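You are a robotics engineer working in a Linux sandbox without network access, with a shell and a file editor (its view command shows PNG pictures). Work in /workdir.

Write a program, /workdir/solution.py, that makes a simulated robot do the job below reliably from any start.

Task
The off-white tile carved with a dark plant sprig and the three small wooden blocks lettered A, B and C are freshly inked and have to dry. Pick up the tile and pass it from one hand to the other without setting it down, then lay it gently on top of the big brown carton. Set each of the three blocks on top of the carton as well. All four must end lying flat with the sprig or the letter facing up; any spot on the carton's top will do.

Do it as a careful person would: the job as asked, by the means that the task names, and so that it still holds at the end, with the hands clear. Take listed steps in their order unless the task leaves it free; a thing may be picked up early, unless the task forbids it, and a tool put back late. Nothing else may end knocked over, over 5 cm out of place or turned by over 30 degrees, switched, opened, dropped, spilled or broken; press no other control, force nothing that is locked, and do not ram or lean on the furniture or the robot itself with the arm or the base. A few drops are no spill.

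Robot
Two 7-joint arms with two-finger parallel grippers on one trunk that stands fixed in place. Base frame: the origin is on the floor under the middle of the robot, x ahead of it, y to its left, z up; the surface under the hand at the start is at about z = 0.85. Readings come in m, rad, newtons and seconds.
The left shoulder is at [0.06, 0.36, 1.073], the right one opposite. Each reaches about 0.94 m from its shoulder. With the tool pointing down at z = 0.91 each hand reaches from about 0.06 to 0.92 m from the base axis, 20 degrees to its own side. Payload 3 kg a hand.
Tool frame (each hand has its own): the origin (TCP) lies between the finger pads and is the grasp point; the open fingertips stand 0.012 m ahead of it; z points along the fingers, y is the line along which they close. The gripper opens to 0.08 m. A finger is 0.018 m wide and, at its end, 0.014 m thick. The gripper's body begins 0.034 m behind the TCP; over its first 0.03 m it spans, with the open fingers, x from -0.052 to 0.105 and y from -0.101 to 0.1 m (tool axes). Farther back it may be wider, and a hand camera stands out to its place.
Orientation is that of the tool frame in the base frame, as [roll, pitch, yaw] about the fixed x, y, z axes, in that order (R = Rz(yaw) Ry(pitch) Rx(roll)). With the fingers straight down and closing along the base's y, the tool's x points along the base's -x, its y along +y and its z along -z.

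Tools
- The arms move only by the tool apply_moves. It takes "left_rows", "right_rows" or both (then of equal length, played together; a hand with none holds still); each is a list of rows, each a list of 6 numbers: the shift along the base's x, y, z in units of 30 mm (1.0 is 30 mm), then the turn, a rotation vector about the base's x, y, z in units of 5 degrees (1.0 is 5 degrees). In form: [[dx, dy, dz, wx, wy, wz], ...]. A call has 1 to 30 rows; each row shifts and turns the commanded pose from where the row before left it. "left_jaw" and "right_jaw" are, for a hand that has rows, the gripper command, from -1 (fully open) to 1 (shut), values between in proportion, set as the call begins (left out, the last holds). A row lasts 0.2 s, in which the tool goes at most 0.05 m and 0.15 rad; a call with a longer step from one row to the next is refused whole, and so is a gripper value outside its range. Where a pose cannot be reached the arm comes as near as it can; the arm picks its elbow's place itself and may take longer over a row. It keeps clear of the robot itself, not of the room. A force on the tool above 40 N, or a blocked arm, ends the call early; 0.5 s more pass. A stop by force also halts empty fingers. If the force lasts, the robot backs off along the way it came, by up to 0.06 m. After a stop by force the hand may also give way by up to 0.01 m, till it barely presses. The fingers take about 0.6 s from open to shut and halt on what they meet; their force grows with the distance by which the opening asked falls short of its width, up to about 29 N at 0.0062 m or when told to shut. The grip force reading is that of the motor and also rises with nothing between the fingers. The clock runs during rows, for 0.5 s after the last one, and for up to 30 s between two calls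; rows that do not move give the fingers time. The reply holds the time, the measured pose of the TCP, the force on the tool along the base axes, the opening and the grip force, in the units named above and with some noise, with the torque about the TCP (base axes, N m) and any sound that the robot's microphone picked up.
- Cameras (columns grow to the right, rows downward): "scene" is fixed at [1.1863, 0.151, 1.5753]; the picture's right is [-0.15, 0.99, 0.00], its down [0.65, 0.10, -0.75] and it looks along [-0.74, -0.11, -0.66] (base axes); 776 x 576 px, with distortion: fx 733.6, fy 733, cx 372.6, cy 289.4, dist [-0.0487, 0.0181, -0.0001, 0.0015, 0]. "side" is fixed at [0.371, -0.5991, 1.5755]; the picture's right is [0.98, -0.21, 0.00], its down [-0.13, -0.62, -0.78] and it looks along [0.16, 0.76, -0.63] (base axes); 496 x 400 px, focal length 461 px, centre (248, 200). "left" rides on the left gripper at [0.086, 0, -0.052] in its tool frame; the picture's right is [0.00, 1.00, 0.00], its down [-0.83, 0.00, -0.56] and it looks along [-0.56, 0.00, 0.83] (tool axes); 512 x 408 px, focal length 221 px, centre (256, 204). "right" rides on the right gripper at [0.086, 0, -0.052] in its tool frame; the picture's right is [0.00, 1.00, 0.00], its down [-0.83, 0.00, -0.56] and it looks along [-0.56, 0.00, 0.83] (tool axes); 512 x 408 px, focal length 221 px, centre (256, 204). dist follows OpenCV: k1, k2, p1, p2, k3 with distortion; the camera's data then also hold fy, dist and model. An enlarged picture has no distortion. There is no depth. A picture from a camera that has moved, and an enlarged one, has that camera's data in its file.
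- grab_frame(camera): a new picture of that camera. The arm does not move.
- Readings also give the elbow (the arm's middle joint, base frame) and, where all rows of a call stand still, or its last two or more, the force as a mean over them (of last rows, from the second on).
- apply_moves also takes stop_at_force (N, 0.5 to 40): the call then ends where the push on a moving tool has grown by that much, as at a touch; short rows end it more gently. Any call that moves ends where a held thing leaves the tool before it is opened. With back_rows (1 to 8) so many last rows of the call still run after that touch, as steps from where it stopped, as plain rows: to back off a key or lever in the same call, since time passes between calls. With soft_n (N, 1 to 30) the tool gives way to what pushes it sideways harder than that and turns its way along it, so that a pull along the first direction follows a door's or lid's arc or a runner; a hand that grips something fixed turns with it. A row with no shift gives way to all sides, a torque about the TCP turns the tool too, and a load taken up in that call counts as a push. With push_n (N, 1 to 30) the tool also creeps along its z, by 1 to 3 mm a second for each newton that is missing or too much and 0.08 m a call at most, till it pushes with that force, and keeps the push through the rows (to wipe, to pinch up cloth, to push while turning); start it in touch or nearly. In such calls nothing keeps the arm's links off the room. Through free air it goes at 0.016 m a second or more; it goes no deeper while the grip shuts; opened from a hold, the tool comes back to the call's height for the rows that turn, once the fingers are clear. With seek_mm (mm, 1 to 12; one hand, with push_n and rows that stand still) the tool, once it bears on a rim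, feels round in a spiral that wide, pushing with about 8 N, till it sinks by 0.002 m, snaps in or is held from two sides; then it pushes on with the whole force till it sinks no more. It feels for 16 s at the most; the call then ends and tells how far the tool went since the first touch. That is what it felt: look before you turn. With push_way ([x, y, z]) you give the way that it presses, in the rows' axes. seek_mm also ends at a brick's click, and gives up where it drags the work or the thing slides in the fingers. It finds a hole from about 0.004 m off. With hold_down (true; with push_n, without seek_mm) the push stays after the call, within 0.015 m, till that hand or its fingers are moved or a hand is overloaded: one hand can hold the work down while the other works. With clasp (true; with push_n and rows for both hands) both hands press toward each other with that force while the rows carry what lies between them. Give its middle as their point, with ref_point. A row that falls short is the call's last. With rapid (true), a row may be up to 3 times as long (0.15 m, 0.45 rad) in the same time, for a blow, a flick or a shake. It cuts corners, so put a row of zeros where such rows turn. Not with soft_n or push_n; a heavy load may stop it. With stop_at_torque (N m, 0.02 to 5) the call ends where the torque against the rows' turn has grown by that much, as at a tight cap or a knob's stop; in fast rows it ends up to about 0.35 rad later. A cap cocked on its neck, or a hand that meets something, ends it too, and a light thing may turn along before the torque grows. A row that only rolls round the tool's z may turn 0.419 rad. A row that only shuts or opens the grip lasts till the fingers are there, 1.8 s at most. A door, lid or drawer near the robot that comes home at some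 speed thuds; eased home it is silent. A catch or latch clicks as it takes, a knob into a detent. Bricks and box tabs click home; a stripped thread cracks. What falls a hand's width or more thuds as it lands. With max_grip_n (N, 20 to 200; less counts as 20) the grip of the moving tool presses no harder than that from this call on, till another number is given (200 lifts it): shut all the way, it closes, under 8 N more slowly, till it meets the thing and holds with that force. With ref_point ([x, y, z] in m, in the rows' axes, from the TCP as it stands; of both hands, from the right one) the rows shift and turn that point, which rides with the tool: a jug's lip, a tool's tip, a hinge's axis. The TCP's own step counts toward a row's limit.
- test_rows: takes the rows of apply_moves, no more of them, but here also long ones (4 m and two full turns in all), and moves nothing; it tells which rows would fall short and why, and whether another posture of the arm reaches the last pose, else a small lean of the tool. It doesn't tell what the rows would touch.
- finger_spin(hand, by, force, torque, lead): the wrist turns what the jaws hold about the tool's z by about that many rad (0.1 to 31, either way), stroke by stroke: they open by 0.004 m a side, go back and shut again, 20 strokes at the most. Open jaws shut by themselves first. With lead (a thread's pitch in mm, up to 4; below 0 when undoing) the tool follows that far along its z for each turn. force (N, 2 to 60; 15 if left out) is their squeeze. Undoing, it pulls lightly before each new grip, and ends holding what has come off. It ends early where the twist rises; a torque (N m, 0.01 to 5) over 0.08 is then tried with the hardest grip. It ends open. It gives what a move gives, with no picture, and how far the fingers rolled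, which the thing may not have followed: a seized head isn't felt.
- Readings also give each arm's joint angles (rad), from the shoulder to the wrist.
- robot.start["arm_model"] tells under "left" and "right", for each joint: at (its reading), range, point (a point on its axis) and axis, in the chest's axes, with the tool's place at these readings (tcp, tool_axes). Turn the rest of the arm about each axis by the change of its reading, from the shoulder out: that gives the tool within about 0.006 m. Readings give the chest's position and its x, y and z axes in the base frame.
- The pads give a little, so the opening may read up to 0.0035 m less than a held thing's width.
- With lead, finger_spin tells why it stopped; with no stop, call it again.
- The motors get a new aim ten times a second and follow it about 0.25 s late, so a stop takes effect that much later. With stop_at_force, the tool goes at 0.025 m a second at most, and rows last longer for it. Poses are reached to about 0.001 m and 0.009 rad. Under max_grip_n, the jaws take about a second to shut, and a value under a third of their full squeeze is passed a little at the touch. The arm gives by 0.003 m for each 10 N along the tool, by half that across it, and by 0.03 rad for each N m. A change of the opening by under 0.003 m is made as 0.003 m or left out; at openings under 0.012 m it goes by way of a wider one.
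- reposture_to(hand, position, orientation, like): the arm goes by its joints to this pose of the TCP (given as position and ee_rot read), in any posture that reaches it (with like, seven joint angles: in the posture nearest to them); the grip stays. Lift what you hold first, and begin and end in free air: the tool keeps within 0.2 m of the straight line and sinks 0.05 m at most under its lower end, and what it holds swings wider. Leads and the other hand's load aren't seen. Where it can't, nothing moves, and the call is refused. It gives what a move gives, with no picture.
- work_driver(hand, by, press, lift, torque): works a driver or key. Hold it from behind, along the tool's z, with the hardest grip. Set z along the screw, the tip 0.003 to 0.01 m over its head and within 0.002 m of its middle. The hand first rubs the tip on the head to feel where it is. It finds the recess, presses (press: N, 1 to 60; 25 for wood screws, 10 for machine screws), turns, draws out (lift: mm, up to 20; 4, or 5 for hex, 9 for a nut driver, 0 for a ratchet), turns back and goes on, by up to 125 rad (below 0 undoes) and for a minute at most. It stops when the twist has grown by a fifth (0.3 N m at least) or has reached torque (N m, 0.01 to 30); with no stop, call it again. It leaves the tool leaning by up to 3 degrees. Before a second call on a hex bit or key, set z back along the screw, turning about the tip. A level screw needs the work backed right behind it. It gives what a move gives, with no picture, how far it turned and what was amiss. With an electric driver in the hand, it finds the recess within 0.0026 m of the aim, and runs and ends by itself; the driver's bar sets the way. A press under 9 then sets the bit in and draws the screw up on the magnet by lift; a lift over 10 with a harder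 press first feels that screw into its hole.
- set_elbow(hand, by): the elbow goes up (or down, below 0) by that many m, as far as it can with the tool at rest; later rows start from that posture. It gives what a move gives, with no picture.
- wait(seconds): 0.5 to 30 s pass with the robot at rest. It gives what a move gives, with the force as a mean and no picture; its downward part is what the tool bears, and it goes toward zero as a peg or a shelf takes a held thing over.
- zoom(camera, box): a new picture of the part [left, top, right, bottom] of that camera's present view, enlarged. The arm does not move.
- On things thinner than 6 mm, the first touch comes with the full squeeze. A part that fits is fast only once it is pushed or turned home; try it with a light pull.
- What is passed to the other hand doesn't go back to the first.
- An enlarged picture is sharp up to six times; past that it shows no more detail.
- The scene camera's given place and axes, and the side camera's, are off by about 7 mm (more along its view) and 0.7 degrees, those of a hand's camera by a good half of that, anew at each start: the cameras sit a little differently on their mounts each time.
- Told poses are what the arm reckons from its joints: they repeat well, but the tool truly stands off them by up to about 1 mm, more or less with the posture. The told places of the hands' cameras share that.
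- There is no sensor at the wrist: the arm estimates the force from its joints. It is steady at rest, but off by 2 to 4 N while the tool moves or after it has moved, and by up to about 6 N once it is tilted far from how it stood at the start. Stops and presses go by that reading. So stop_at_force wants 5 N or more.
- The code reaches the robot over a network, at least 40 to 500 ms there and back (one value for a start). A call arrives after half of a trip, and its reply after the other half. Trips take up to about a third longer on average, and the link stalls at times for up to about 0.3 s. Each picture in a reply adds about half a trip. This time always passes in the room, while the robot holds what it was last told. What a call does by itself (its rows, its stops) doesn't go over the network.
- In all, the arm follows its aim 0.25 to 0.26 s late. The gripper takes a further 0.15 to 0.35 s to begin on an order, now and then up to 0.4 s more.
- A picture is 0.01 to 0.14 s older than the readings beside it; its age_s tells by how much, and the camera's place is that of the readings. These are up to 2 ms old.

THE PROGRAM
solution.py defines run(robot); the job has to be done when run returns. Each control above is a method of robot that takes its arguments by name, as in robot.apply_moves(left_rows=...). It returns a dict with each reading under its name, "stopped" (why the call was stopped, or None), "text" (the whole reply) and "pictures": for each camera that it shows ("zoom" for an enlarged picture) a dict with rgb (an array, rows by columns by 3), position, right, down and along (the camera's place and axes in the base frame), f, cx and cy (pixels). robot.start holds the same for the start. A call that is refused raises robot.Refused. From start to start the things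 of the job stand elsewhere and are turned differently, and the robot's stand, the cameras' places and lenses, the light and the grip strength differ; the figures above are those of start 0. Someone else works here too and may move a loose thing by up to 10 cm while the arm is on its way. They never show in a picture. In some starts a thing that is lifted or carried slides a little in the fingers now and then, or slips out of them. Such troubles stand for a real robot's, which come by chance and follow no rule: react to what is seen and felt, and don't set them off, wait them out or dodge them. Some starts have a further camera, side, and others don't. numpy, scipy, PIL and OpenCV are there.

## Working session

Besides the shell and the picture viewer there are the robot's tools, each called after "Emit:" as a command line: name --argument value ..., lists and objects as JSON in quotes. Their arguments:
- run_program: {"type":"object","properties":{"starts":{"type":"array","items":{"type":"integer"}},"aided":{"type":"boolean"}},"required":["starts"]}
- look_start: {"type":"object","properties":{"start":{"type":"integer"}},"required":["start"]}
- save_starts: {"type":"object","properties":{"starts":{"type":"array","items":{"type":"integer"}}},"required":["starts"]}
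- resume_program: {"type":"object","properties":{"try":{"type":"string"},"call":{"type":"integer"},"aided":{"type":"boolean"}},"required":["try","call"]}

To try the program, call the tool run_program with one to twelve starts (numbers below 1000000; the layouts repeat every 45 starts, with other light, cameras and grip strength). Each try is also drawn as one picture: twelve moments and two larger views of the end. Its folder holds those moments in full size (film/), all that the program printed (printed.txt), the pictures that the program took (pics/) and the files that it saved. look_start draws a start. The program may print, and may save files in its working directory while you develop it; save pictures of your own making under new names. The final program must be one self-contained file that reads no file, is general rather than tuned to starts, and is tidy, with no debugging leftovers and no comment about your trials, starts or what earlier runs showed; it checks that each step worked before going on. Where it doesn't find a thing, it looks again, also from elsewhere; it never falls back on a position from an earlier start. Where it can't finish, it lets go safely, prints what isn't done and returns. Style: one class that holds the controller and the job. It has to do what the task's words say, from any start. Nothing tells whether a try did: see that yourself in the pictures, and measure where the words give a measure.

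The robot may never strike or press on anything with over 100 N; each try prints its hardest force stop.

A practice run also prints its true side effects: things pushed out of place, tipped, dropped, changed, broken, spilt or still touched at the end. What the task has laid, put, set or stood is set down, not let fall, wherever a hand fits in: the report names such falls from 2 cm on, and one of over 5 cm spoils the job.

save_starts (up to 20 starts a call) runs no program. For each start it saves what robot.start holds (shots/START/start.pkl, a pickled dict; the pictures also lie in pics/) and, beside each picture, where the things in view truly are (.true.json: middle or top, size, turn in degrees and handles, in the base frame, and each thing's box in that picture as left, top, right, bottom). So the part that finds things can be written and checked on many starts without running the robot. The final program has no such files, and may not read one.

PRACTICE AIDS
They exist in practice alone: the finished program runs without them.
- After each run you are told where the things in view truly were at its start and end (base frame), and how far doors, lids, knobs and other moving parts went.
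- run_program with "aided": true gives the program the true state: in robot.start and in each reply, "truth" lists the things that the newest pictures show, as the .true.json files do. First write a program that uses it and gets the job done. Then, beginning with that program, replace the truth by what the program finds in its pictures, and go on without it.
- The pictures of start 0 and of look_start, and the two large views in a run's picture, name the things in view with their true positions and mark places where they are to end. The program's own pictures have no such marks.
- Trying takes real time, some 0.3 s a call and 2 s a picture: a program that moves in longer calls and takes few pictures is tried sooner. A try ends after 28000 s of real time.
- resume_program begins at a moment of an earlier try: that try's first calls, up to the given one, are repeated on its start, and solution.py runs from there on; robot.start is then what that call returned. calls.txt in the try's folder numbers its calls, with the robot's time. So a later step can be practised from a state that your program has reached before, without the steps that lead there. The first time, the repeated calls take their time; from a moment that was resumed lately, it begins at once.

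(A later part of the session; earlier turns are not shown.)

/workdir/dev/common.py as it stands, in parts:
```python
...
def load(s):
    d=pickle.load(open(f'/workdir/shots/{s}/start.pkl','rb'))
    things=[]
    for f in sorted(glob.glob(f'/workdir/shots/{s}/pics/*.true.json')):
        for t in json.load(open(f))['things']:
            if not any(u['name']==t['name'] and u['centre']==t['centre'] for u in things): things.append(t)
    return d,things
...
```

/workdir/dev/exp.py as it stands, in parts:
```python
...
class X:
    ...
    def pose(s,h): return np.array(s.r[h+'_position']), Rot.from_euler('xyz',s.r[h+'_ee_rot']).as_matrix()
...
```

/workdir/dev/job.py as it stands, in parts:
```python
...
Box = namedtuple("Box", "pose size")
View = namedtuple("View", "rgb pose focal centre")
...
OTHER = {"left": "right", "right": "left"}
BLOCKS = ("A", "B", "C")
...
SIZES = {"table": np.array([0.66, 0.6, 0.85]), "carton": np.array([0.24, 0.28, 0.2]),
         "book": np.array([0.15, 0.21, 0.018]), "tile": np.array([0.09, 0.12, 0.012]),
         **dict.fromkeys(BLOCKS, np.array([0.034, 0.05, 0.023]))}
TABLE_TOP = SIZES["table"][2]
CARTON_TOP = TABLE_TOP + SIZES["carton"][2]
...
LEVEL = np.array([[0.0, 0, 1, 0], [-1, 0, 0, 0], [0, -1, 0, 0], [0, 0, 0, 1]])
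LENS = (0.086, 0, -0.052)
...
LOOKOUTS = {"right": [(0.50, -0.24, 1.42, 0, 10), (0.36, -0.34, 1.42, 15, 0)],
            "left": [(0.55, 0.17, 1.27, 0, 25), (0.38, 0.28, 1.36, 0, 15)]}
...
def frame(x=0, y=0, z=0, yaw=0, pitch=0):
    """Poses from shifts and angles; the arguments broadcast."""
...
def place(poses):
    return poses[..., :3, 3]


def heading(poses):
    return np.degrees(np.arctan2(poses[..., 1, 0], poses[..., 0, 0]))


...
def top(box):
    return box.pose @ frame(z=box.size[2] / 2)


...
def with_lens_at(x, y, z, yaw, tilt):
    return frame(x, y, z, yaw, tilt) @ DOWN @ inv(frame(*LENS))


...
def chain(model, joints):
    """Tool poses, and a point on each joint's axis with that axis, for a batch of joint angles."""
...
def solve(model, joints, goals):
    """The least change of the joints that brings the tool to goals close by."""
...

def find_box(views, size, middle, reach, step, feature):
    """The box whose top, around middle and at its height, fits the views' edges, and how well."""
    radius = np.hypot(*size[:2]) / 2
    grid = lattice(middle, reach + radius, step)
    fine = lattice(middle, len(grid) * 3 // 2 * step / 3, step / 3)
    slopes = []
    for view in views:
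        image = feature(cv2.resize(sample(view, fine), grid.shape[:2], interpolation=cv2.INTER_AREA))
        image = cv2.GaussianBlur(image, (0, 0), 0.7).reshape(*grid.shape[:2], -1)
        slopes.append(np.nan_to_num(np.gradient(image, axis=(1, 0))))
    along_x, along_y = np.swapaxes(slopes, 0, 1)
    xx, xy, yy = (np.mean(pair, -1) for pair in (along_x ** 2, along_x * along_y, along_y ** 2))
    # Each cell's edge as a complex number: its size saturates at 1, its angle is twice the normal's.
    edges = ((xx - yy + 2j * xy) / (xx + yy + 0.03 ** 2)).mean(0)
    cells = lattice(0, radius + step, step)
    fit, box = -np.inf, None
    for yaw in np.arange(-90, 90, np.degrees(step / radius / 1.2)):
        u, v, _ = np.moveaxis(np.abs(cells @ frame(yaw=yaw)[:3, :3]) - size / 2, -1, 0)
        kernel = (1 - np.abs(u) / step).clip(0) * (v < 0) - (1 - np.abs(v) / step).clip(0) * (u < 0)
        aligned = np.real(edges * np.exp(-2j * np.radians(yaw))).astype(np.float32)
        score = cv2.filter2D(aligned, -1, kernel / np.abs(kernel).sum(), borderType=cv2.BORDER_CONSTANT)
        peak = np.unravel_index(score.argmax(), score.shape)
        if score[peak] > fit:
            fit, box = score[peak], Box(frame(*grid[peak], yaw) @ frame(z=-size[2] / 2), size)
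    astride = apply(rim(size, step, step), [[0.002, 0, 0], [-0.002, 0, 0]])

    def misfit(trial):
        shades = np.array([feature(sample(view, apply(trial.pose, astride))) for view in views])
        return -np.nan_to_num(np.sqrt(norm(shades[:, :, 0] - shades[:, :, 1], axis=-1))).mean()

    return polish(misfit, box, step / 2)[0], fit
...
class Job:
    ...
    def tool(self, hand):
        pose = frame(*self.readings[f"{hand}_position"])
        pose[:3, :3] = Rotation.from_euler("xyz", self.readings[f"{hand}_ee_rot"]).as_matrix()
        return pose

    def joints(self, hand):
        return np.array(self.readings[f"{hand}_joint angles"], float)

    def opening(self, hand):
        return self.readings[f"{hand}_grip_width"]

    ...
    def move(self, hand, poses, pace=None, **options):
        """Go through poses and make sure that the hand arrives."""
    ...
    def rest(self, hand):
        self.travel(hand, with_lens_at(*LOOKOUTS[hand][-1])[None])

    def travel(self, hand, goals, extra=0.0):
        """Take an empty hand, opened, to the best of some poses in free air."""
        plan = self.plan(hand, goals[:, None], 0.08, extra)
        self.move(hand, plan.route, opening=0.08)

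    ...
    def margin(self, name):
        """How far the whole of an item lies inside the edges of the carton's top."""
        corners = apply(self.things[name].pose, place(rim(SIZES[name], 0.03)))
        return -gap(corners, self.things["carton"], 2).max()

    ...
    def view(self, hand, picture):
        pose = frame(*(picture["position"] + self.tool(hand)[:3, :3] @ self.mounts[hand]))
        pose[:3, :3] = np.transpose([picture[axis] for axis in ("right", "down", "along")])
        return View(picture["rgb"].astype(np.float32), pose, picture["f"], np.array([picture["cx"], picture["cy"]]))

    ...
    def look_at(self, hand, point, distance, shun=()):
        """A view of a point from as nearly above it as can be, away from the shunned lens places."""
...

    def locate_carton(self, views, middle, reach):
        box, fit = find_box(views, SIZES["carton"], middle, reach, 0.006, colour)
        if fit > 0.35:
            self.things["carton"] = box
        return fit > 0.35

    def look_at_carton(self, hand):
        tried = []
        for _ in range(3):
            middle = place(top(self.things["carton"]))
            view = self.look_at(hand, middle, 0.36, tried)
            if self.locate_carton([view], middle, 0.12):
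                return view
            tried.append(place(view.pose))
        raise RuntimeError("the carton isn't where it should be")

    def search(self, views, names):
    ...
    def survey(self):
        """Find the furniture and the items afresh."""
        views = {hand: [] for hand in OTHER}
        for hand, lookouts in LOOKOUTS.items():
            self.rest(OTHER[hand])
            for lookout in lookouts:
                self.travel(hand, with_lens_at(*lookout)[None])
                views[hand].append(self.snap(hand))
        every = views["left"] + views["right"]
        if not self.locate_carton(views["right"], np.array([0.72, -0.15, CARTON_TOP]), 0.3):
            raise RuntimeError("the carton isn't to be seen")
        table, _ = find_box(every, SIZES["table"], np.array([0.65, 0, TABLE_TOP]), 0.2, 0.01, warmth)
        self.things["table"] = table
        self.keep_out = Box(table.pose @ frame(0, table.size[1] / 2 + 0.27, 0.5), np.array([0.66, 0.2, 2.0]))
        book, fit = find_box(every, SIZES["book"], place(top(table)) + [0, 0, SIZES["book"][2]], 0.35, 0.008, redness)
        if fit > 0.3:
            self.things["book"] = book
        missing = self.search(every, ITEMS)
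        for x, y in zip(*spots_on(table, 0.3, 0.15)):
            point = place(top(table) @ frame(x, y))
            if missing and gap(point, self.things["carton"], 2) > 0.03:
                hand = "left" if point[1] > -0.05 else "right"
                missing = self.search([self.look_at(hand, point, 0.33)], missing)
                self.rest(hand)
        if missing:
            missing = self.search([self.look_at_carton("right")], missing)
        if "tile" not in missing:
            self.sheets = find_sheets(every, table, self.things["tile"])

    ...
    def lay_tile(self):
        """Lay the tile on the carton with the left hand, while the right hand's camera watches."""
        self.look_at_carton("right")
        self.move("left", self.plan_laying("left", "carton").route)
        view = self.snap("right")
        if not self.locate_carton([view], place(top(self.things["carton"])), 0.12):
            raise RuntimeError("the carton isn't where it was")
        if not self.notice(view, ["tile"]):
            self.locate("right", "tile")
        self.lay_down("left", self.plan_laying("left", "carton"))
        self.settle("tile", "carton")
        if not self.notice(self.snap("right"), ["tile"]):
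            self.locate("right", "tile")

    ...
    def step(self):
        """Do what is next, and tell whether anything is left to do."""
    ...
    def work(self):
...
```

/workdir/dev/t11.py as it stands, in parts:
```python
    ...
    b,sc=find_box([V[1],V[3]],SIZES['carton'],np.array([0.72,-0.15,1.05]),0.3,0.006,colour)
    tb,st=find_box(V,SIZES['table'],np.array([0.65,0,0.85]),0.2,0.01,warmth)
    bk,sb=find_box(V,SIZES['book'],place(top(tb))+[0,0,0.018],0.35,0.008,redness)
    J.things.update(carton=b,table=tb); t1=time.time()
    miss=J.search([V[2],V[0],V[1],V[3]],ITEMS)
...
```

View /workdir/dev/o.png

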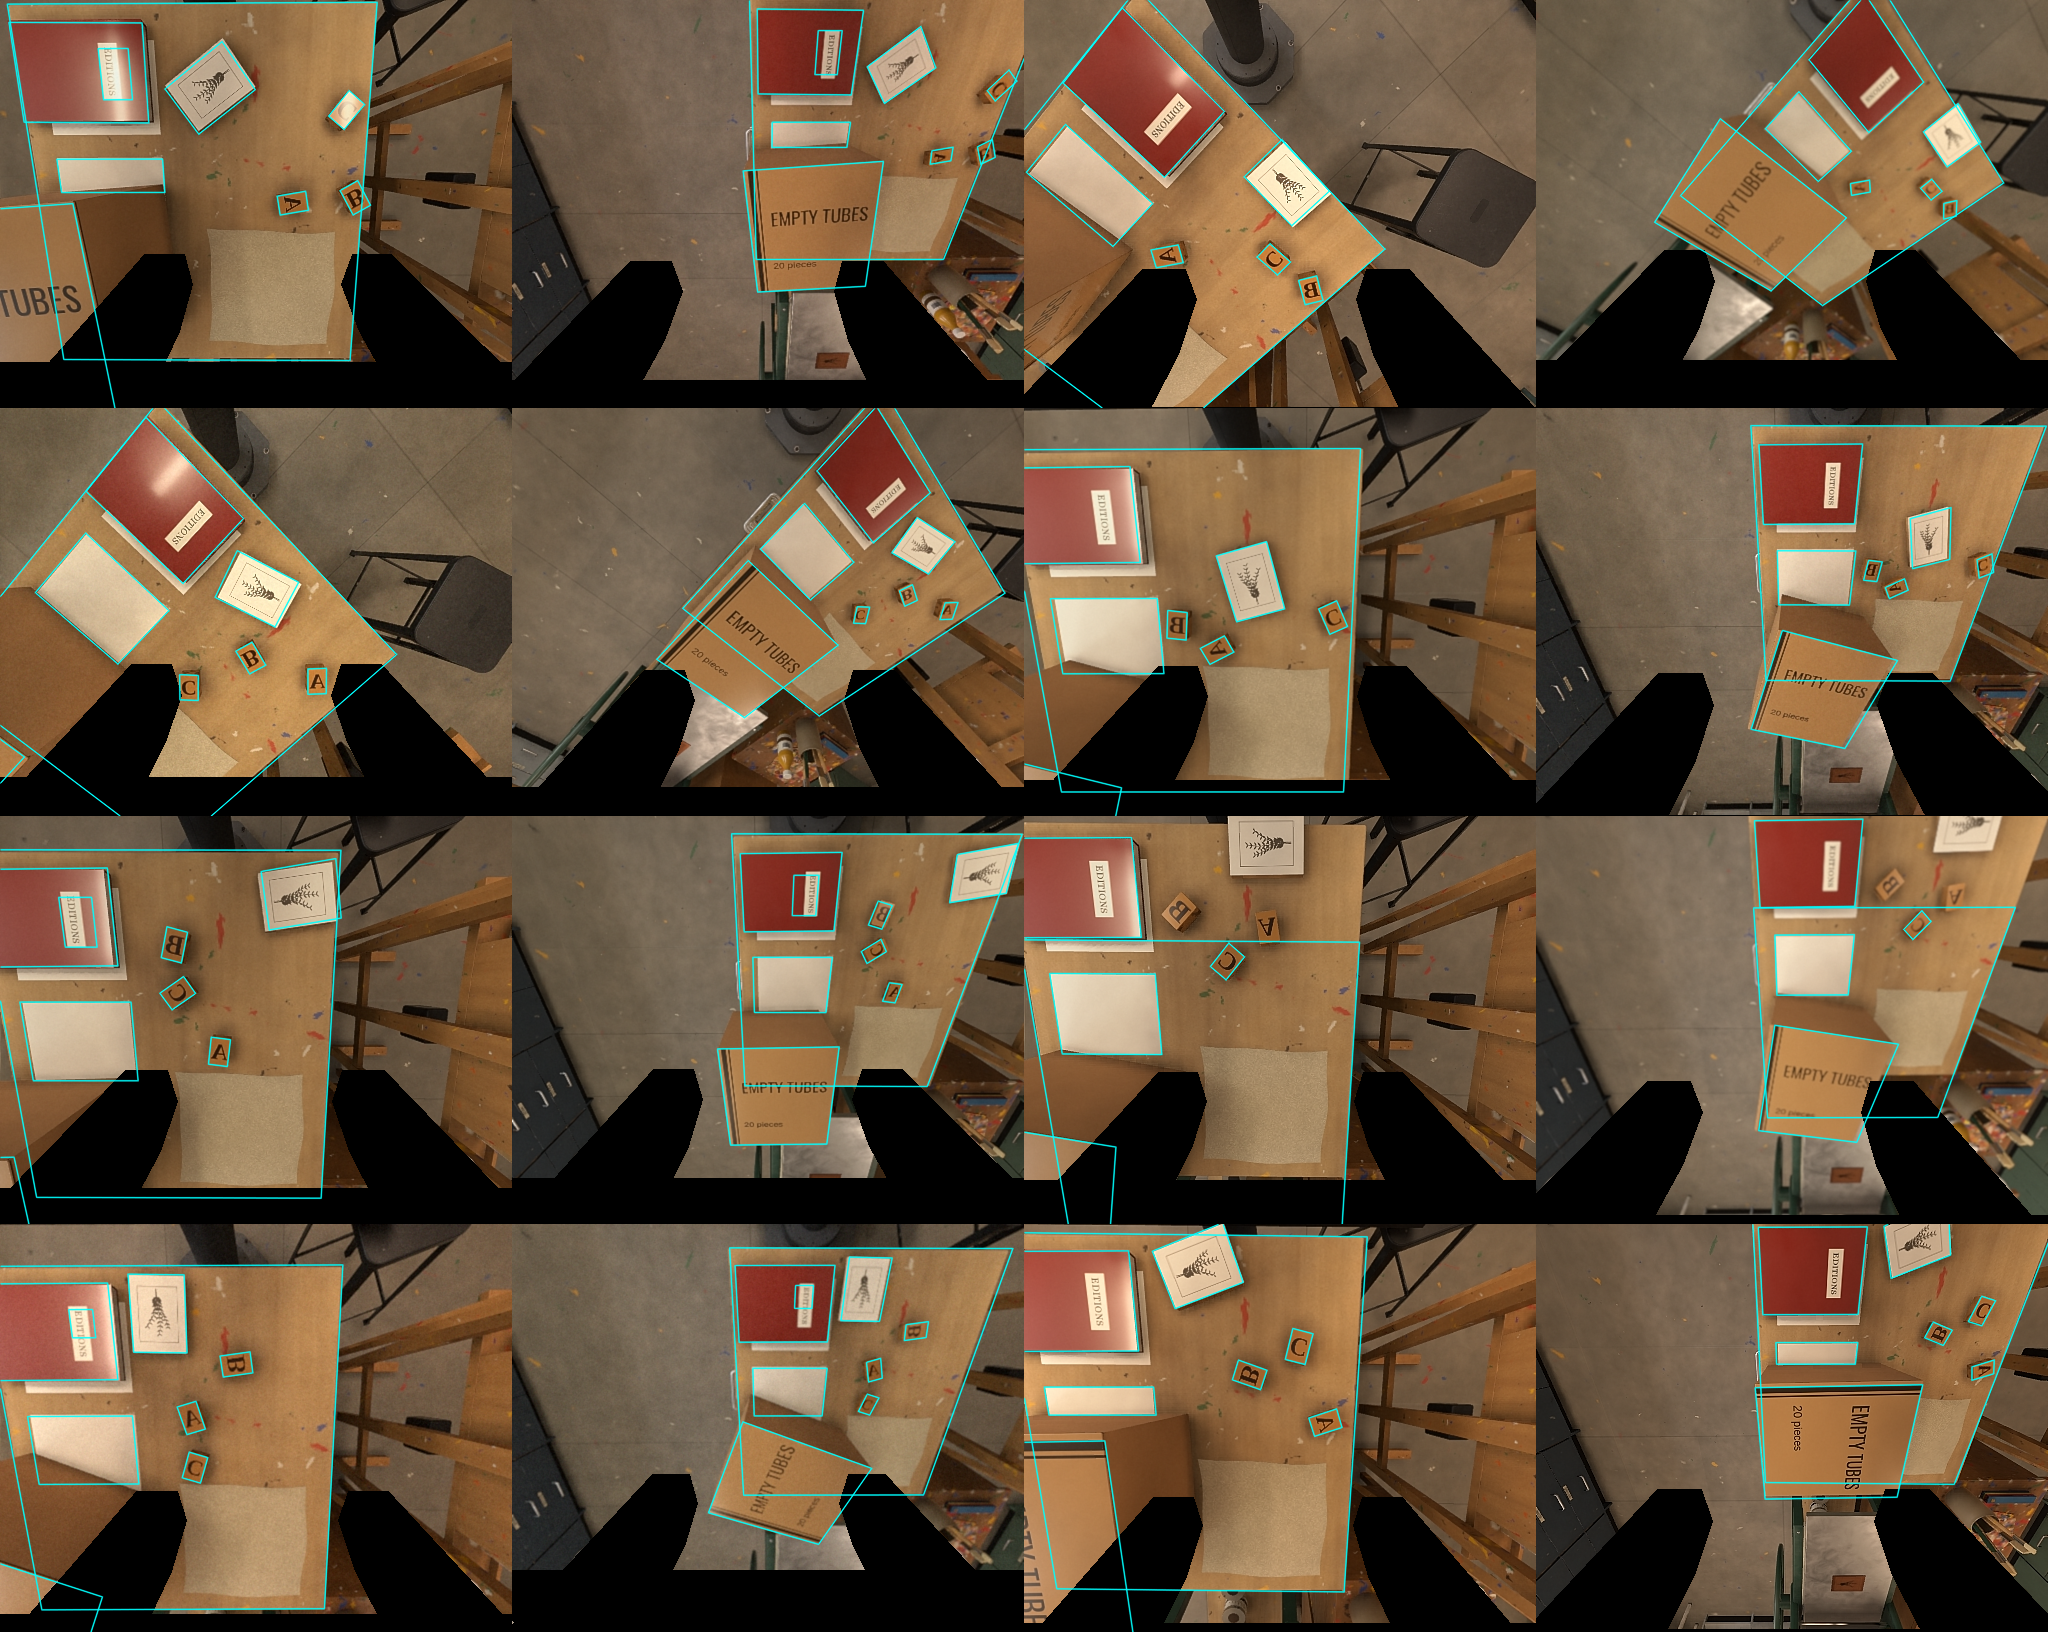

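```bash
cd /workdir/dev; python - <<'E'
s=open('job.py').read()
s=s.replace('''def find_box(views, size, middle, reach, step, feature):
    """The box whose top, around middle and at its height, fits the views' edges, and how well."""
    radius''','''def unprinted(view):
    """The view without its thin dark marks, which would pass for edges."""
    rgb = cv2.morphologyEx(np.nan_to_num(view.rgb), cv2.MORPH_CLOSE, np.ones((9, 9)))
    return view._replace(rgb=rgb + 0 * view.rgb)


def find_box(views, size, middle, reach, step, feature, bears=()):
    """The box whose top, around middle and at its height, fits the views' edges, and how well.

    The points that it bears have to lie over it.
    """
    views = [unprinted(view) for view in views]
    radius''')
s=s.replace('''        u, v, _ = np.moveaxis(np.abs(cells @ frame(yaw=yaw)[:3, :3]) - size / 2, -1, 0)
''','''        axes = frame(yaw=yaw)[:3, :2]
        u, v = np.moveaxis(np.abs(cells @ axes) - size[:2] / 2, -1, 0)
''')
s=s.replace('''        peak = np.unravel_index(score.argmax(), score.shape)
        if score[peak] > fit:''','''        for point in bears:
            score *= np.all(np.abs((point - grid) @ axes) < size[:2] / 2, -1)
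        peak = np.unravel_index(score.argmax(), score.shape)
        if score[peak] > fit:''')
s=s.replace('''        table, _ = find_box(every, SIZES["table"], np.array([0.65, 0, TABLE_TOP]), 0.2, 0.01, warmth)
        self.things["table"] = table
''','''        middle = np.array([0.65, 0, TABLE_TOP])
        book, fit = find_box(every, SIZES["book"], middle + [0, 0, SIZES["book"][2]], 0.35, 0.008, redness)
        if fit > 0.3:
            self.things["book"] = book
        bears = [place(self.things[name].pose) for name in ("carton", "book") if name in self.things]
        table = self.things["table"] = find_box(every, SIZES["table"], middle, 0.15, 0.01, warmth, bears)[0]
''')
s=s.replace('''        book, fit = find_box(every, SIZES["book"], place(top(table)) + [0, 0, SIZES["book"][2]], 0.35, 0.008, redness)
        if fit > 0.3:
            self.things["book"] = book
''','')
open('job.py','w').write(s)
s=open('t11.py').read()
s=s.replace('''    tb,st=find_box(V,SIZES['table'],np.array([0.65,0,0.85]),0.2,0.01,warmth)
    bk,sb=find_box(V,SIZES['book'],place(top(tb))+[0,0,0.018],0.35,0.008,redness)
''','''    bk,sb=find_box(V,SIZES['book'],np.array([0.65,0,0.868]),0.35,0.008,redness)
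    tb,st=find_box(V,SIZES['table'],np.array([0.65,0,0.85]),0.15,0.01,warmth,[place(b.pose),place(bk.pose)])
    for i in (1,3):
        b1,s1=find_box([V[i]],SIZES['carton'],place(top(b)),0.12,0.006,colour); print('    ',(place(b1.pose)-c['centre'])[:2]*1000,round(s1,2),end='')
    print('  mount',J.mounts['right']*1000)
''')
open('t11.py','w').write(s)
E
python t11.py
```

```text
     [ 1.334 -2.073] 0.65     [ 2.34  -2.159] 0.49  mount [ 0.4  5.2 -1. ]
0 carton [ 1.78  -2.097] -0.0 0.56 table [0.618 0.048] 0.0 0.26 book 0.61 [] [2.6 3.3 3.4 3.7] 2.0 3.9
     [-3.499 -1.476] 0.69     [-2.918 -2.756] 0.49  mount [-3.   1.  -4.2]
62 carton [-3.146 -1.808] -0.1 0.59 table [ 0.716 -0.087] -45.2 0.34 book 0.75 [] [6.8 3.8 2.9 3.3] 2.0 3.1
     [-0.912 -1.784] 0.55     [-71.896  60.799] 0.48  mount [-6.8  0.4  7.2]
66 carton [-0.602 -1.794] -0.5 0.48 table [ 0.721 -0.09 ] -45.4 0.38 book 0.73 [] [1.8 1.9 1.7 3.7] 1.6 2.1
     [-2.498 -3.565] 0.61     [-4.008 -5.26 ] 0.54  mount [-1.6 -4.2  0.8]
72 carton [-2.615 -3.795] 0.1 0.56 table [ 0.72  -0.089] -45.3 0.36 book 0.75 [] [1.8 1.8 2.4 1.9] 1.4 1.7
     [-2.983 -3.681] 0.53     [-1.16  -4.221] 0.37  mount [ 2.  -0.6 -2.2]
74 carton [-2.035 -3.779] 0.4 0.43 table [ 0.72  -0.018] -45.0 0.4 book 0.71 [] [7.1 3.6 2.6 3.3] 1.4 2.4
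     [ 0.176 -2.68 ] 0.68     [ 0.723 -1.996] 0.59  mount [-4.  -1.4  5.2]
64 carton [ 0.418 -2.431] 0.8 0.62 table [0.672 0.   ] 0.5 0.36 book 0.7 [] [1.4 1.8 2.1 0.6] 1.5 1.6
     [-0.468  2.742] 0.8     [-0.551  2.725] 0.59  mount [-1.6 -4.4 -4.4]
70 carton [-0.523  2.665] 0.3 0.7 table [0.669 0.004] 0.1 0.29 book 0.67 [] [4.6 3.5 4.5 4.2] 1.6 2.5
     [-0.074 -0.532] 0.58     [  4.042 -20.974] 0.51  mount [-1.8  5.   3. ]
75 carton [ 0.129 -0.057] -0.0 0.54 table [ 0.621 -0.002] -0.1 0.27 book 0.54 [] [0.9 1.6 1.8 2. ] 1.6 3.3
     [-0.684 -5.279] 0.61     [ 1.218 -3.017] 0.45  mount [ 2.  -0.2 -9.6]
78 carton [ 0.782 -3.972] 0.0 0.52 table [ 0.671 -0.001] -0.1 0.36 book 0.69 [] [0.7 0.8 0.8 1. ] 1.3 1.6
     [ 0.201 -0.351] 0.74     [0.626 1.39 ] 0.53  mount [-3.2 -0.4  4.4]
51 carton [ 0.506 -0.122] -0.1 0.62 table [ 0.621 -0.004] -0.3 0.26 book 0.52 [] [3.5 3.4 2.8 2.7] 1.3 1.8
```

```bash
cd /workdir/dev; python - <<'E'
s=open('job.py').read()
s=s.replace('''        for point in bears:
            score *=''','''        score *= np.all(np.abs(grid - middle) <= reach, -1)
        for point in bears:
            score *=''')
s=s.replace('''    def locate_carton(self, views, middle, reach):
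        box, fit = find_box(views, SIZES["carton"], middle, reach, 0.006, colour)
        if fit > 0.35:
            self.things["carton"] = box
        return fit > 0.35

    def look_at_carton(self, hand):
        tried = []
        for _ in range(3):
            middle = place(top(self.things["carton"]))
            view = self.look_at(hand, middle, 0.36, tried)
            if self.locate_carton([view], middle, 0.12):
                return view
            tried.append(place(view.pose))
        raise RuntimeError("the carton isn't where it should be")
''','''    def check_carton(self, view):
        """Make sure that a view shows the carton where it was, and refine its place."""
        middle = place(top(self.things["carton"]))
        (box, fit), (_, rival) = (find_box([view], SIZES["carton"], middle, reach, 0.006, colour)
                                  for reach in (0.01, 0.12))
        if fit < max(0.25, rival - 0.12):
            raise RuntimeError("the carton isn't where it was")
        self.things["carton"] = box
        return view

    def look_at_carton(self, hand):
        return self.check_carton(self.look_at(hand, place(top(self.things["carton"])), 0.36))
''')
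s=s.replace('''        if not self.locate_carton(views["right"], np.array([0.72, -0.15, CARTON_TOP]), 0.3):
            raise RuntimeError("the carton isn't to be seen")
''','''        carton, fit = find_box(views["right"], SIZES["carton"], np.array([0.72, -0.15, CARTON_TOP]), 0.3, 0.006, colour)
        if fit < 0.25:
            raise RuntimeError("the carton isn't to be seen")
        self.things["carton"] = carton
''')
s=s.replace('''        view = self.snap("right")
        if not self.locate_carton([view], place(top(self.things["carton"])), 0.12):
            raise RuntimeError("the carton isn't where it was")
        if not self.notice(view, ["tile"]):''','''        if not self.notice(self.check_carton(self.snap("right")), ["tile"]):''')
open('job.py','w').write(s)
E
cat > mock.py <<'E'
import sys,time,os
os.environ['OMP_NUM_THREADS']='1'; os.environ['OPENBLAS_NUM_THREADS']='1'
import numpy as np
from common import load
import job
from job import *
np.set_printoptions(precision=3,suppress=True,linewidth=200)
class Refused(Exception): pass
class Fake:
    Refused=Refused
    def __init__(s,d): s.start=d; s.r={k:v for k,v in d.items() if k!='pictures'}; s.t=0; s.slack=9; s.calls=0
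    def apply_moves(s,**k):
        s.calls+=1
        for h in OTHER:
            if h+'_rows' not in k: continue
            m=s.J.models[h]; q=np.array([s.r[h+'_joint angles']],float)
            if h not in s.aim: s.aim[h]=s.J.tool(h)
            a=s.aim[h].copy()
            assert len(k[h+'_rows'])<=30
            for row in k[h+'_rows']:
                row=np.array(row,float); assert norm(row[:3])*0.03<=0.05 and norm(row[3:])*np.radians(5)<=0.15
                a[:3,3]+=row[:3]*0.03; a[:3,:3]=Rotation.from_rotvec(row[3:]*np.radians(5)).as_matrix()@a[:3,:3]
                q,e=solve(m,q,a[None]); s.t+=0.2
                s.slack=min(s.slack,np.abs(q[0][:,None]-m['range']).min())
            s.t+=0.8
            T=chain(m,q)[0][0]; s.aim[h]=T if e[0]>0.002 else a
            s.r=dict(s.r); s.r[h+'_joint angles']=q[0]; s.r[h+'_position']=place(T); s.r[h+'_ee_rot']=Rotation.from_matrix(T[:3,:3]).as_euler('xyz')
            if h+'_jaw' in k: s.r[h+'_grip_width']=max((1-k[h+'_jaw'])*0.04,s.inside.get(h,0))
        s.r['stopped']=None
        return s.r
TAB={17:(0.72,-0.088,-45),21:(0.72,-0.088,-45),27:(0.72,-0.088,-45),29:(0.72,-0.018,-45)}
def truth(s):
    d,T=load(s); g=lambda n:[t for t in T if t['name']==n]
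    B=lambda t,n: Box(frame(*t['centre'],t['yaw']),SIZES[n])
    th={'carton':B(g('stock carton')[0],'carton'),'tile':B(g('lino block')[0],'tile')}
    for n,t in zip(BLOCKS,g('type block')): th[n]=B(t,n)
    if s in TAB: x,y,a=TAB[s]
    else:
        a=0
        if g('edition book'): c=g('edition book')[0]['centre']; x,y=c[0]+0.22,c[1]+0.18
        else: x,y=0.62,0
    tb=th['table']=Box(frame(x,y,0.425,a),SIZES['table'])
    th['book']=Box(tb.pose@frame(-0.22,-0.18,0.434),SIZES['book'])
    return d,th,[Box(tb.pose@frame(-0.01,-0.16,0.425),np.array([0.16,0.195,0.005]))]
class M(Job):
    def survey(s):
        for hand, lookouts in LOOKOUTS.items():
            s.rest(OTHER[hand])
            for lookout in lookouts: s.travel(hand, with_lens_at(*lookout)[None])
        if not s.things: s.things=dict(s.th); s.sheets=s.sh
        table=s.things['table']
        s.keep_out = Box(table.pose @ frame(0, table.size[1] / 2 + 0.27, 0.5), np.array([0.66, 0.2, 2.0]))
    def snap(s,h): s.robot.t+=0.5; return View(None,s.tool(h)@frame(*LENS),0,0)
    def notice(s,v,names): return list(names)
    def check_carton(s,v): return v
    def touch_down(s,h,goal,early): s.move(h,[goal],0.01)
    def grip(s,h,n,w): s.robot.inside[h]=w; super().grip(h,n,w); s.log.append(f'{h[0]}:{n}'+(f'({heading(s.aims[h]@inv(LEVEL)):.0f})' if n=='tile' else ''))
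    def release(s,h,o): s.robot.inside[h]=0; super().release(h,o)
    def feel(s,h,goal):
        if s.opening(h)<0.002:
            d=place(goal)-place(s.aims[h]); d*=1-0.02/norm(d); s.things['tile']=Box(frame(*d)@s.things['tile'].pose,SIZES['tile']); s.log.append(f'push{s.margin("tile")*1000:.0f}')
        super().feel(h,goal)
    def lay_down(s,h,p): super().lay_down(h,p); s.log.append(f'lay({heading(s.aims[h]@inv(LEVEL)):.0f},{-s.margin("tile")*1000:.0f})')
    def slide_tile(s): s.log.append('slide'); super().slide_tile()
    def set_block(s,h,lane): super().set_block(h,lane); s.log.append('>c' if lane is None else '>t')
job.find_mount=lambda *a: np.zeros(3)
def one(s,verbose=False):
    d,th,sh=truth(s); rb=Fake(d); rb.aim={}; rb.inside={}; J=M(rb); rb.J=J; J.th=th; J.sh=sh; J.log=[]
    out=[]; job.print=(lambda *a: out.append(' '.join(map(str,a))))
    t0=time.time()
    if verbose:
        J.survey()
        while True:
            t1=time.time(); more=J.step(); print(J.log[-3:],round(time.time()-t1,1),round(rb.t),J.joints('left'),J.joints('right'))
            if not more: break
    else: J.work()
    return f'{s} cpu {time.time()-t0:.0f} sim {rb.t:.0f} calls {rb.calls} slack {rb.slack:.2f} '+' '.join(J.log)+' | '+'; '.join(dict.fromkeys(o[:60] for o in out))
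if __name__=='__main__':
    if sys.argv[1]=='v': print(one(int(sys.argv[2]),True))
    else:
        from multiprocessing import Pool
        L=range(45) if sys.argv[1]=='all' else list(map(int,sys.argv[1:]))
        with Pool(2) as p:
            for r in p.imap(one,L): print(r,flush=True)
E
timeout 500 python mock.py v 0
```

```text
['slide'] 2.3 28 [ 0.694 -0.231  0.217  2.657  0.075  0.711 -0.461] [ 0.178 -0.416 -0.046  1.723 -0.019  1.834 -0.131]
['slide', 'r:tile(5)'] 0.4 45 [ 0.273 -0.292 -0.079  1.789  0.03   1.901  0.206] [ 0.003 -1.285  1.599  2.741 -0.752  0.427  0.71 ]Traceback (most recent call last):
  File "/workdir/dev/mock.py", line 79, in <module>
    if sys.argv[1]=='v': print(one(int(sys.argv[2]),True))
                               ~~~^^^^^^^^^^^^^^^^^^^^^^^
  File "/workdir/dev/mock.py", line 74, in one
    t1=time.time(); more=J.step(); print(J.log[-3:],round(time.time()-t1,1),round(rb.t),J.joints('left'),J.joints('right'))
                         ~~~~~~^^
  File "/workdir/dev/job.py", line 1015, in step
    self.hand_over() if carrying["tile"] == "right" else self.lay_tile()
    ~~~~~~~~~~~~~~^^
  File "/workdir/dev/job.py", line 847, in hand_over
    self.move("right", self.plan("right", givers[:, None], SIZES["tile"][2], extra).route)
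                       ~~~~~~~~~^^^^^^^^^^^^^^^^^^^^^^^^^^^^^^^^^^^^^^^^^^^^^^^^^^^
  File "/workdir/dev/job.py", line 579, in plan
    raise RuntimeError(f"no safe way for the {hand} hand")
RuntimeError: no safe way for the right hand
```

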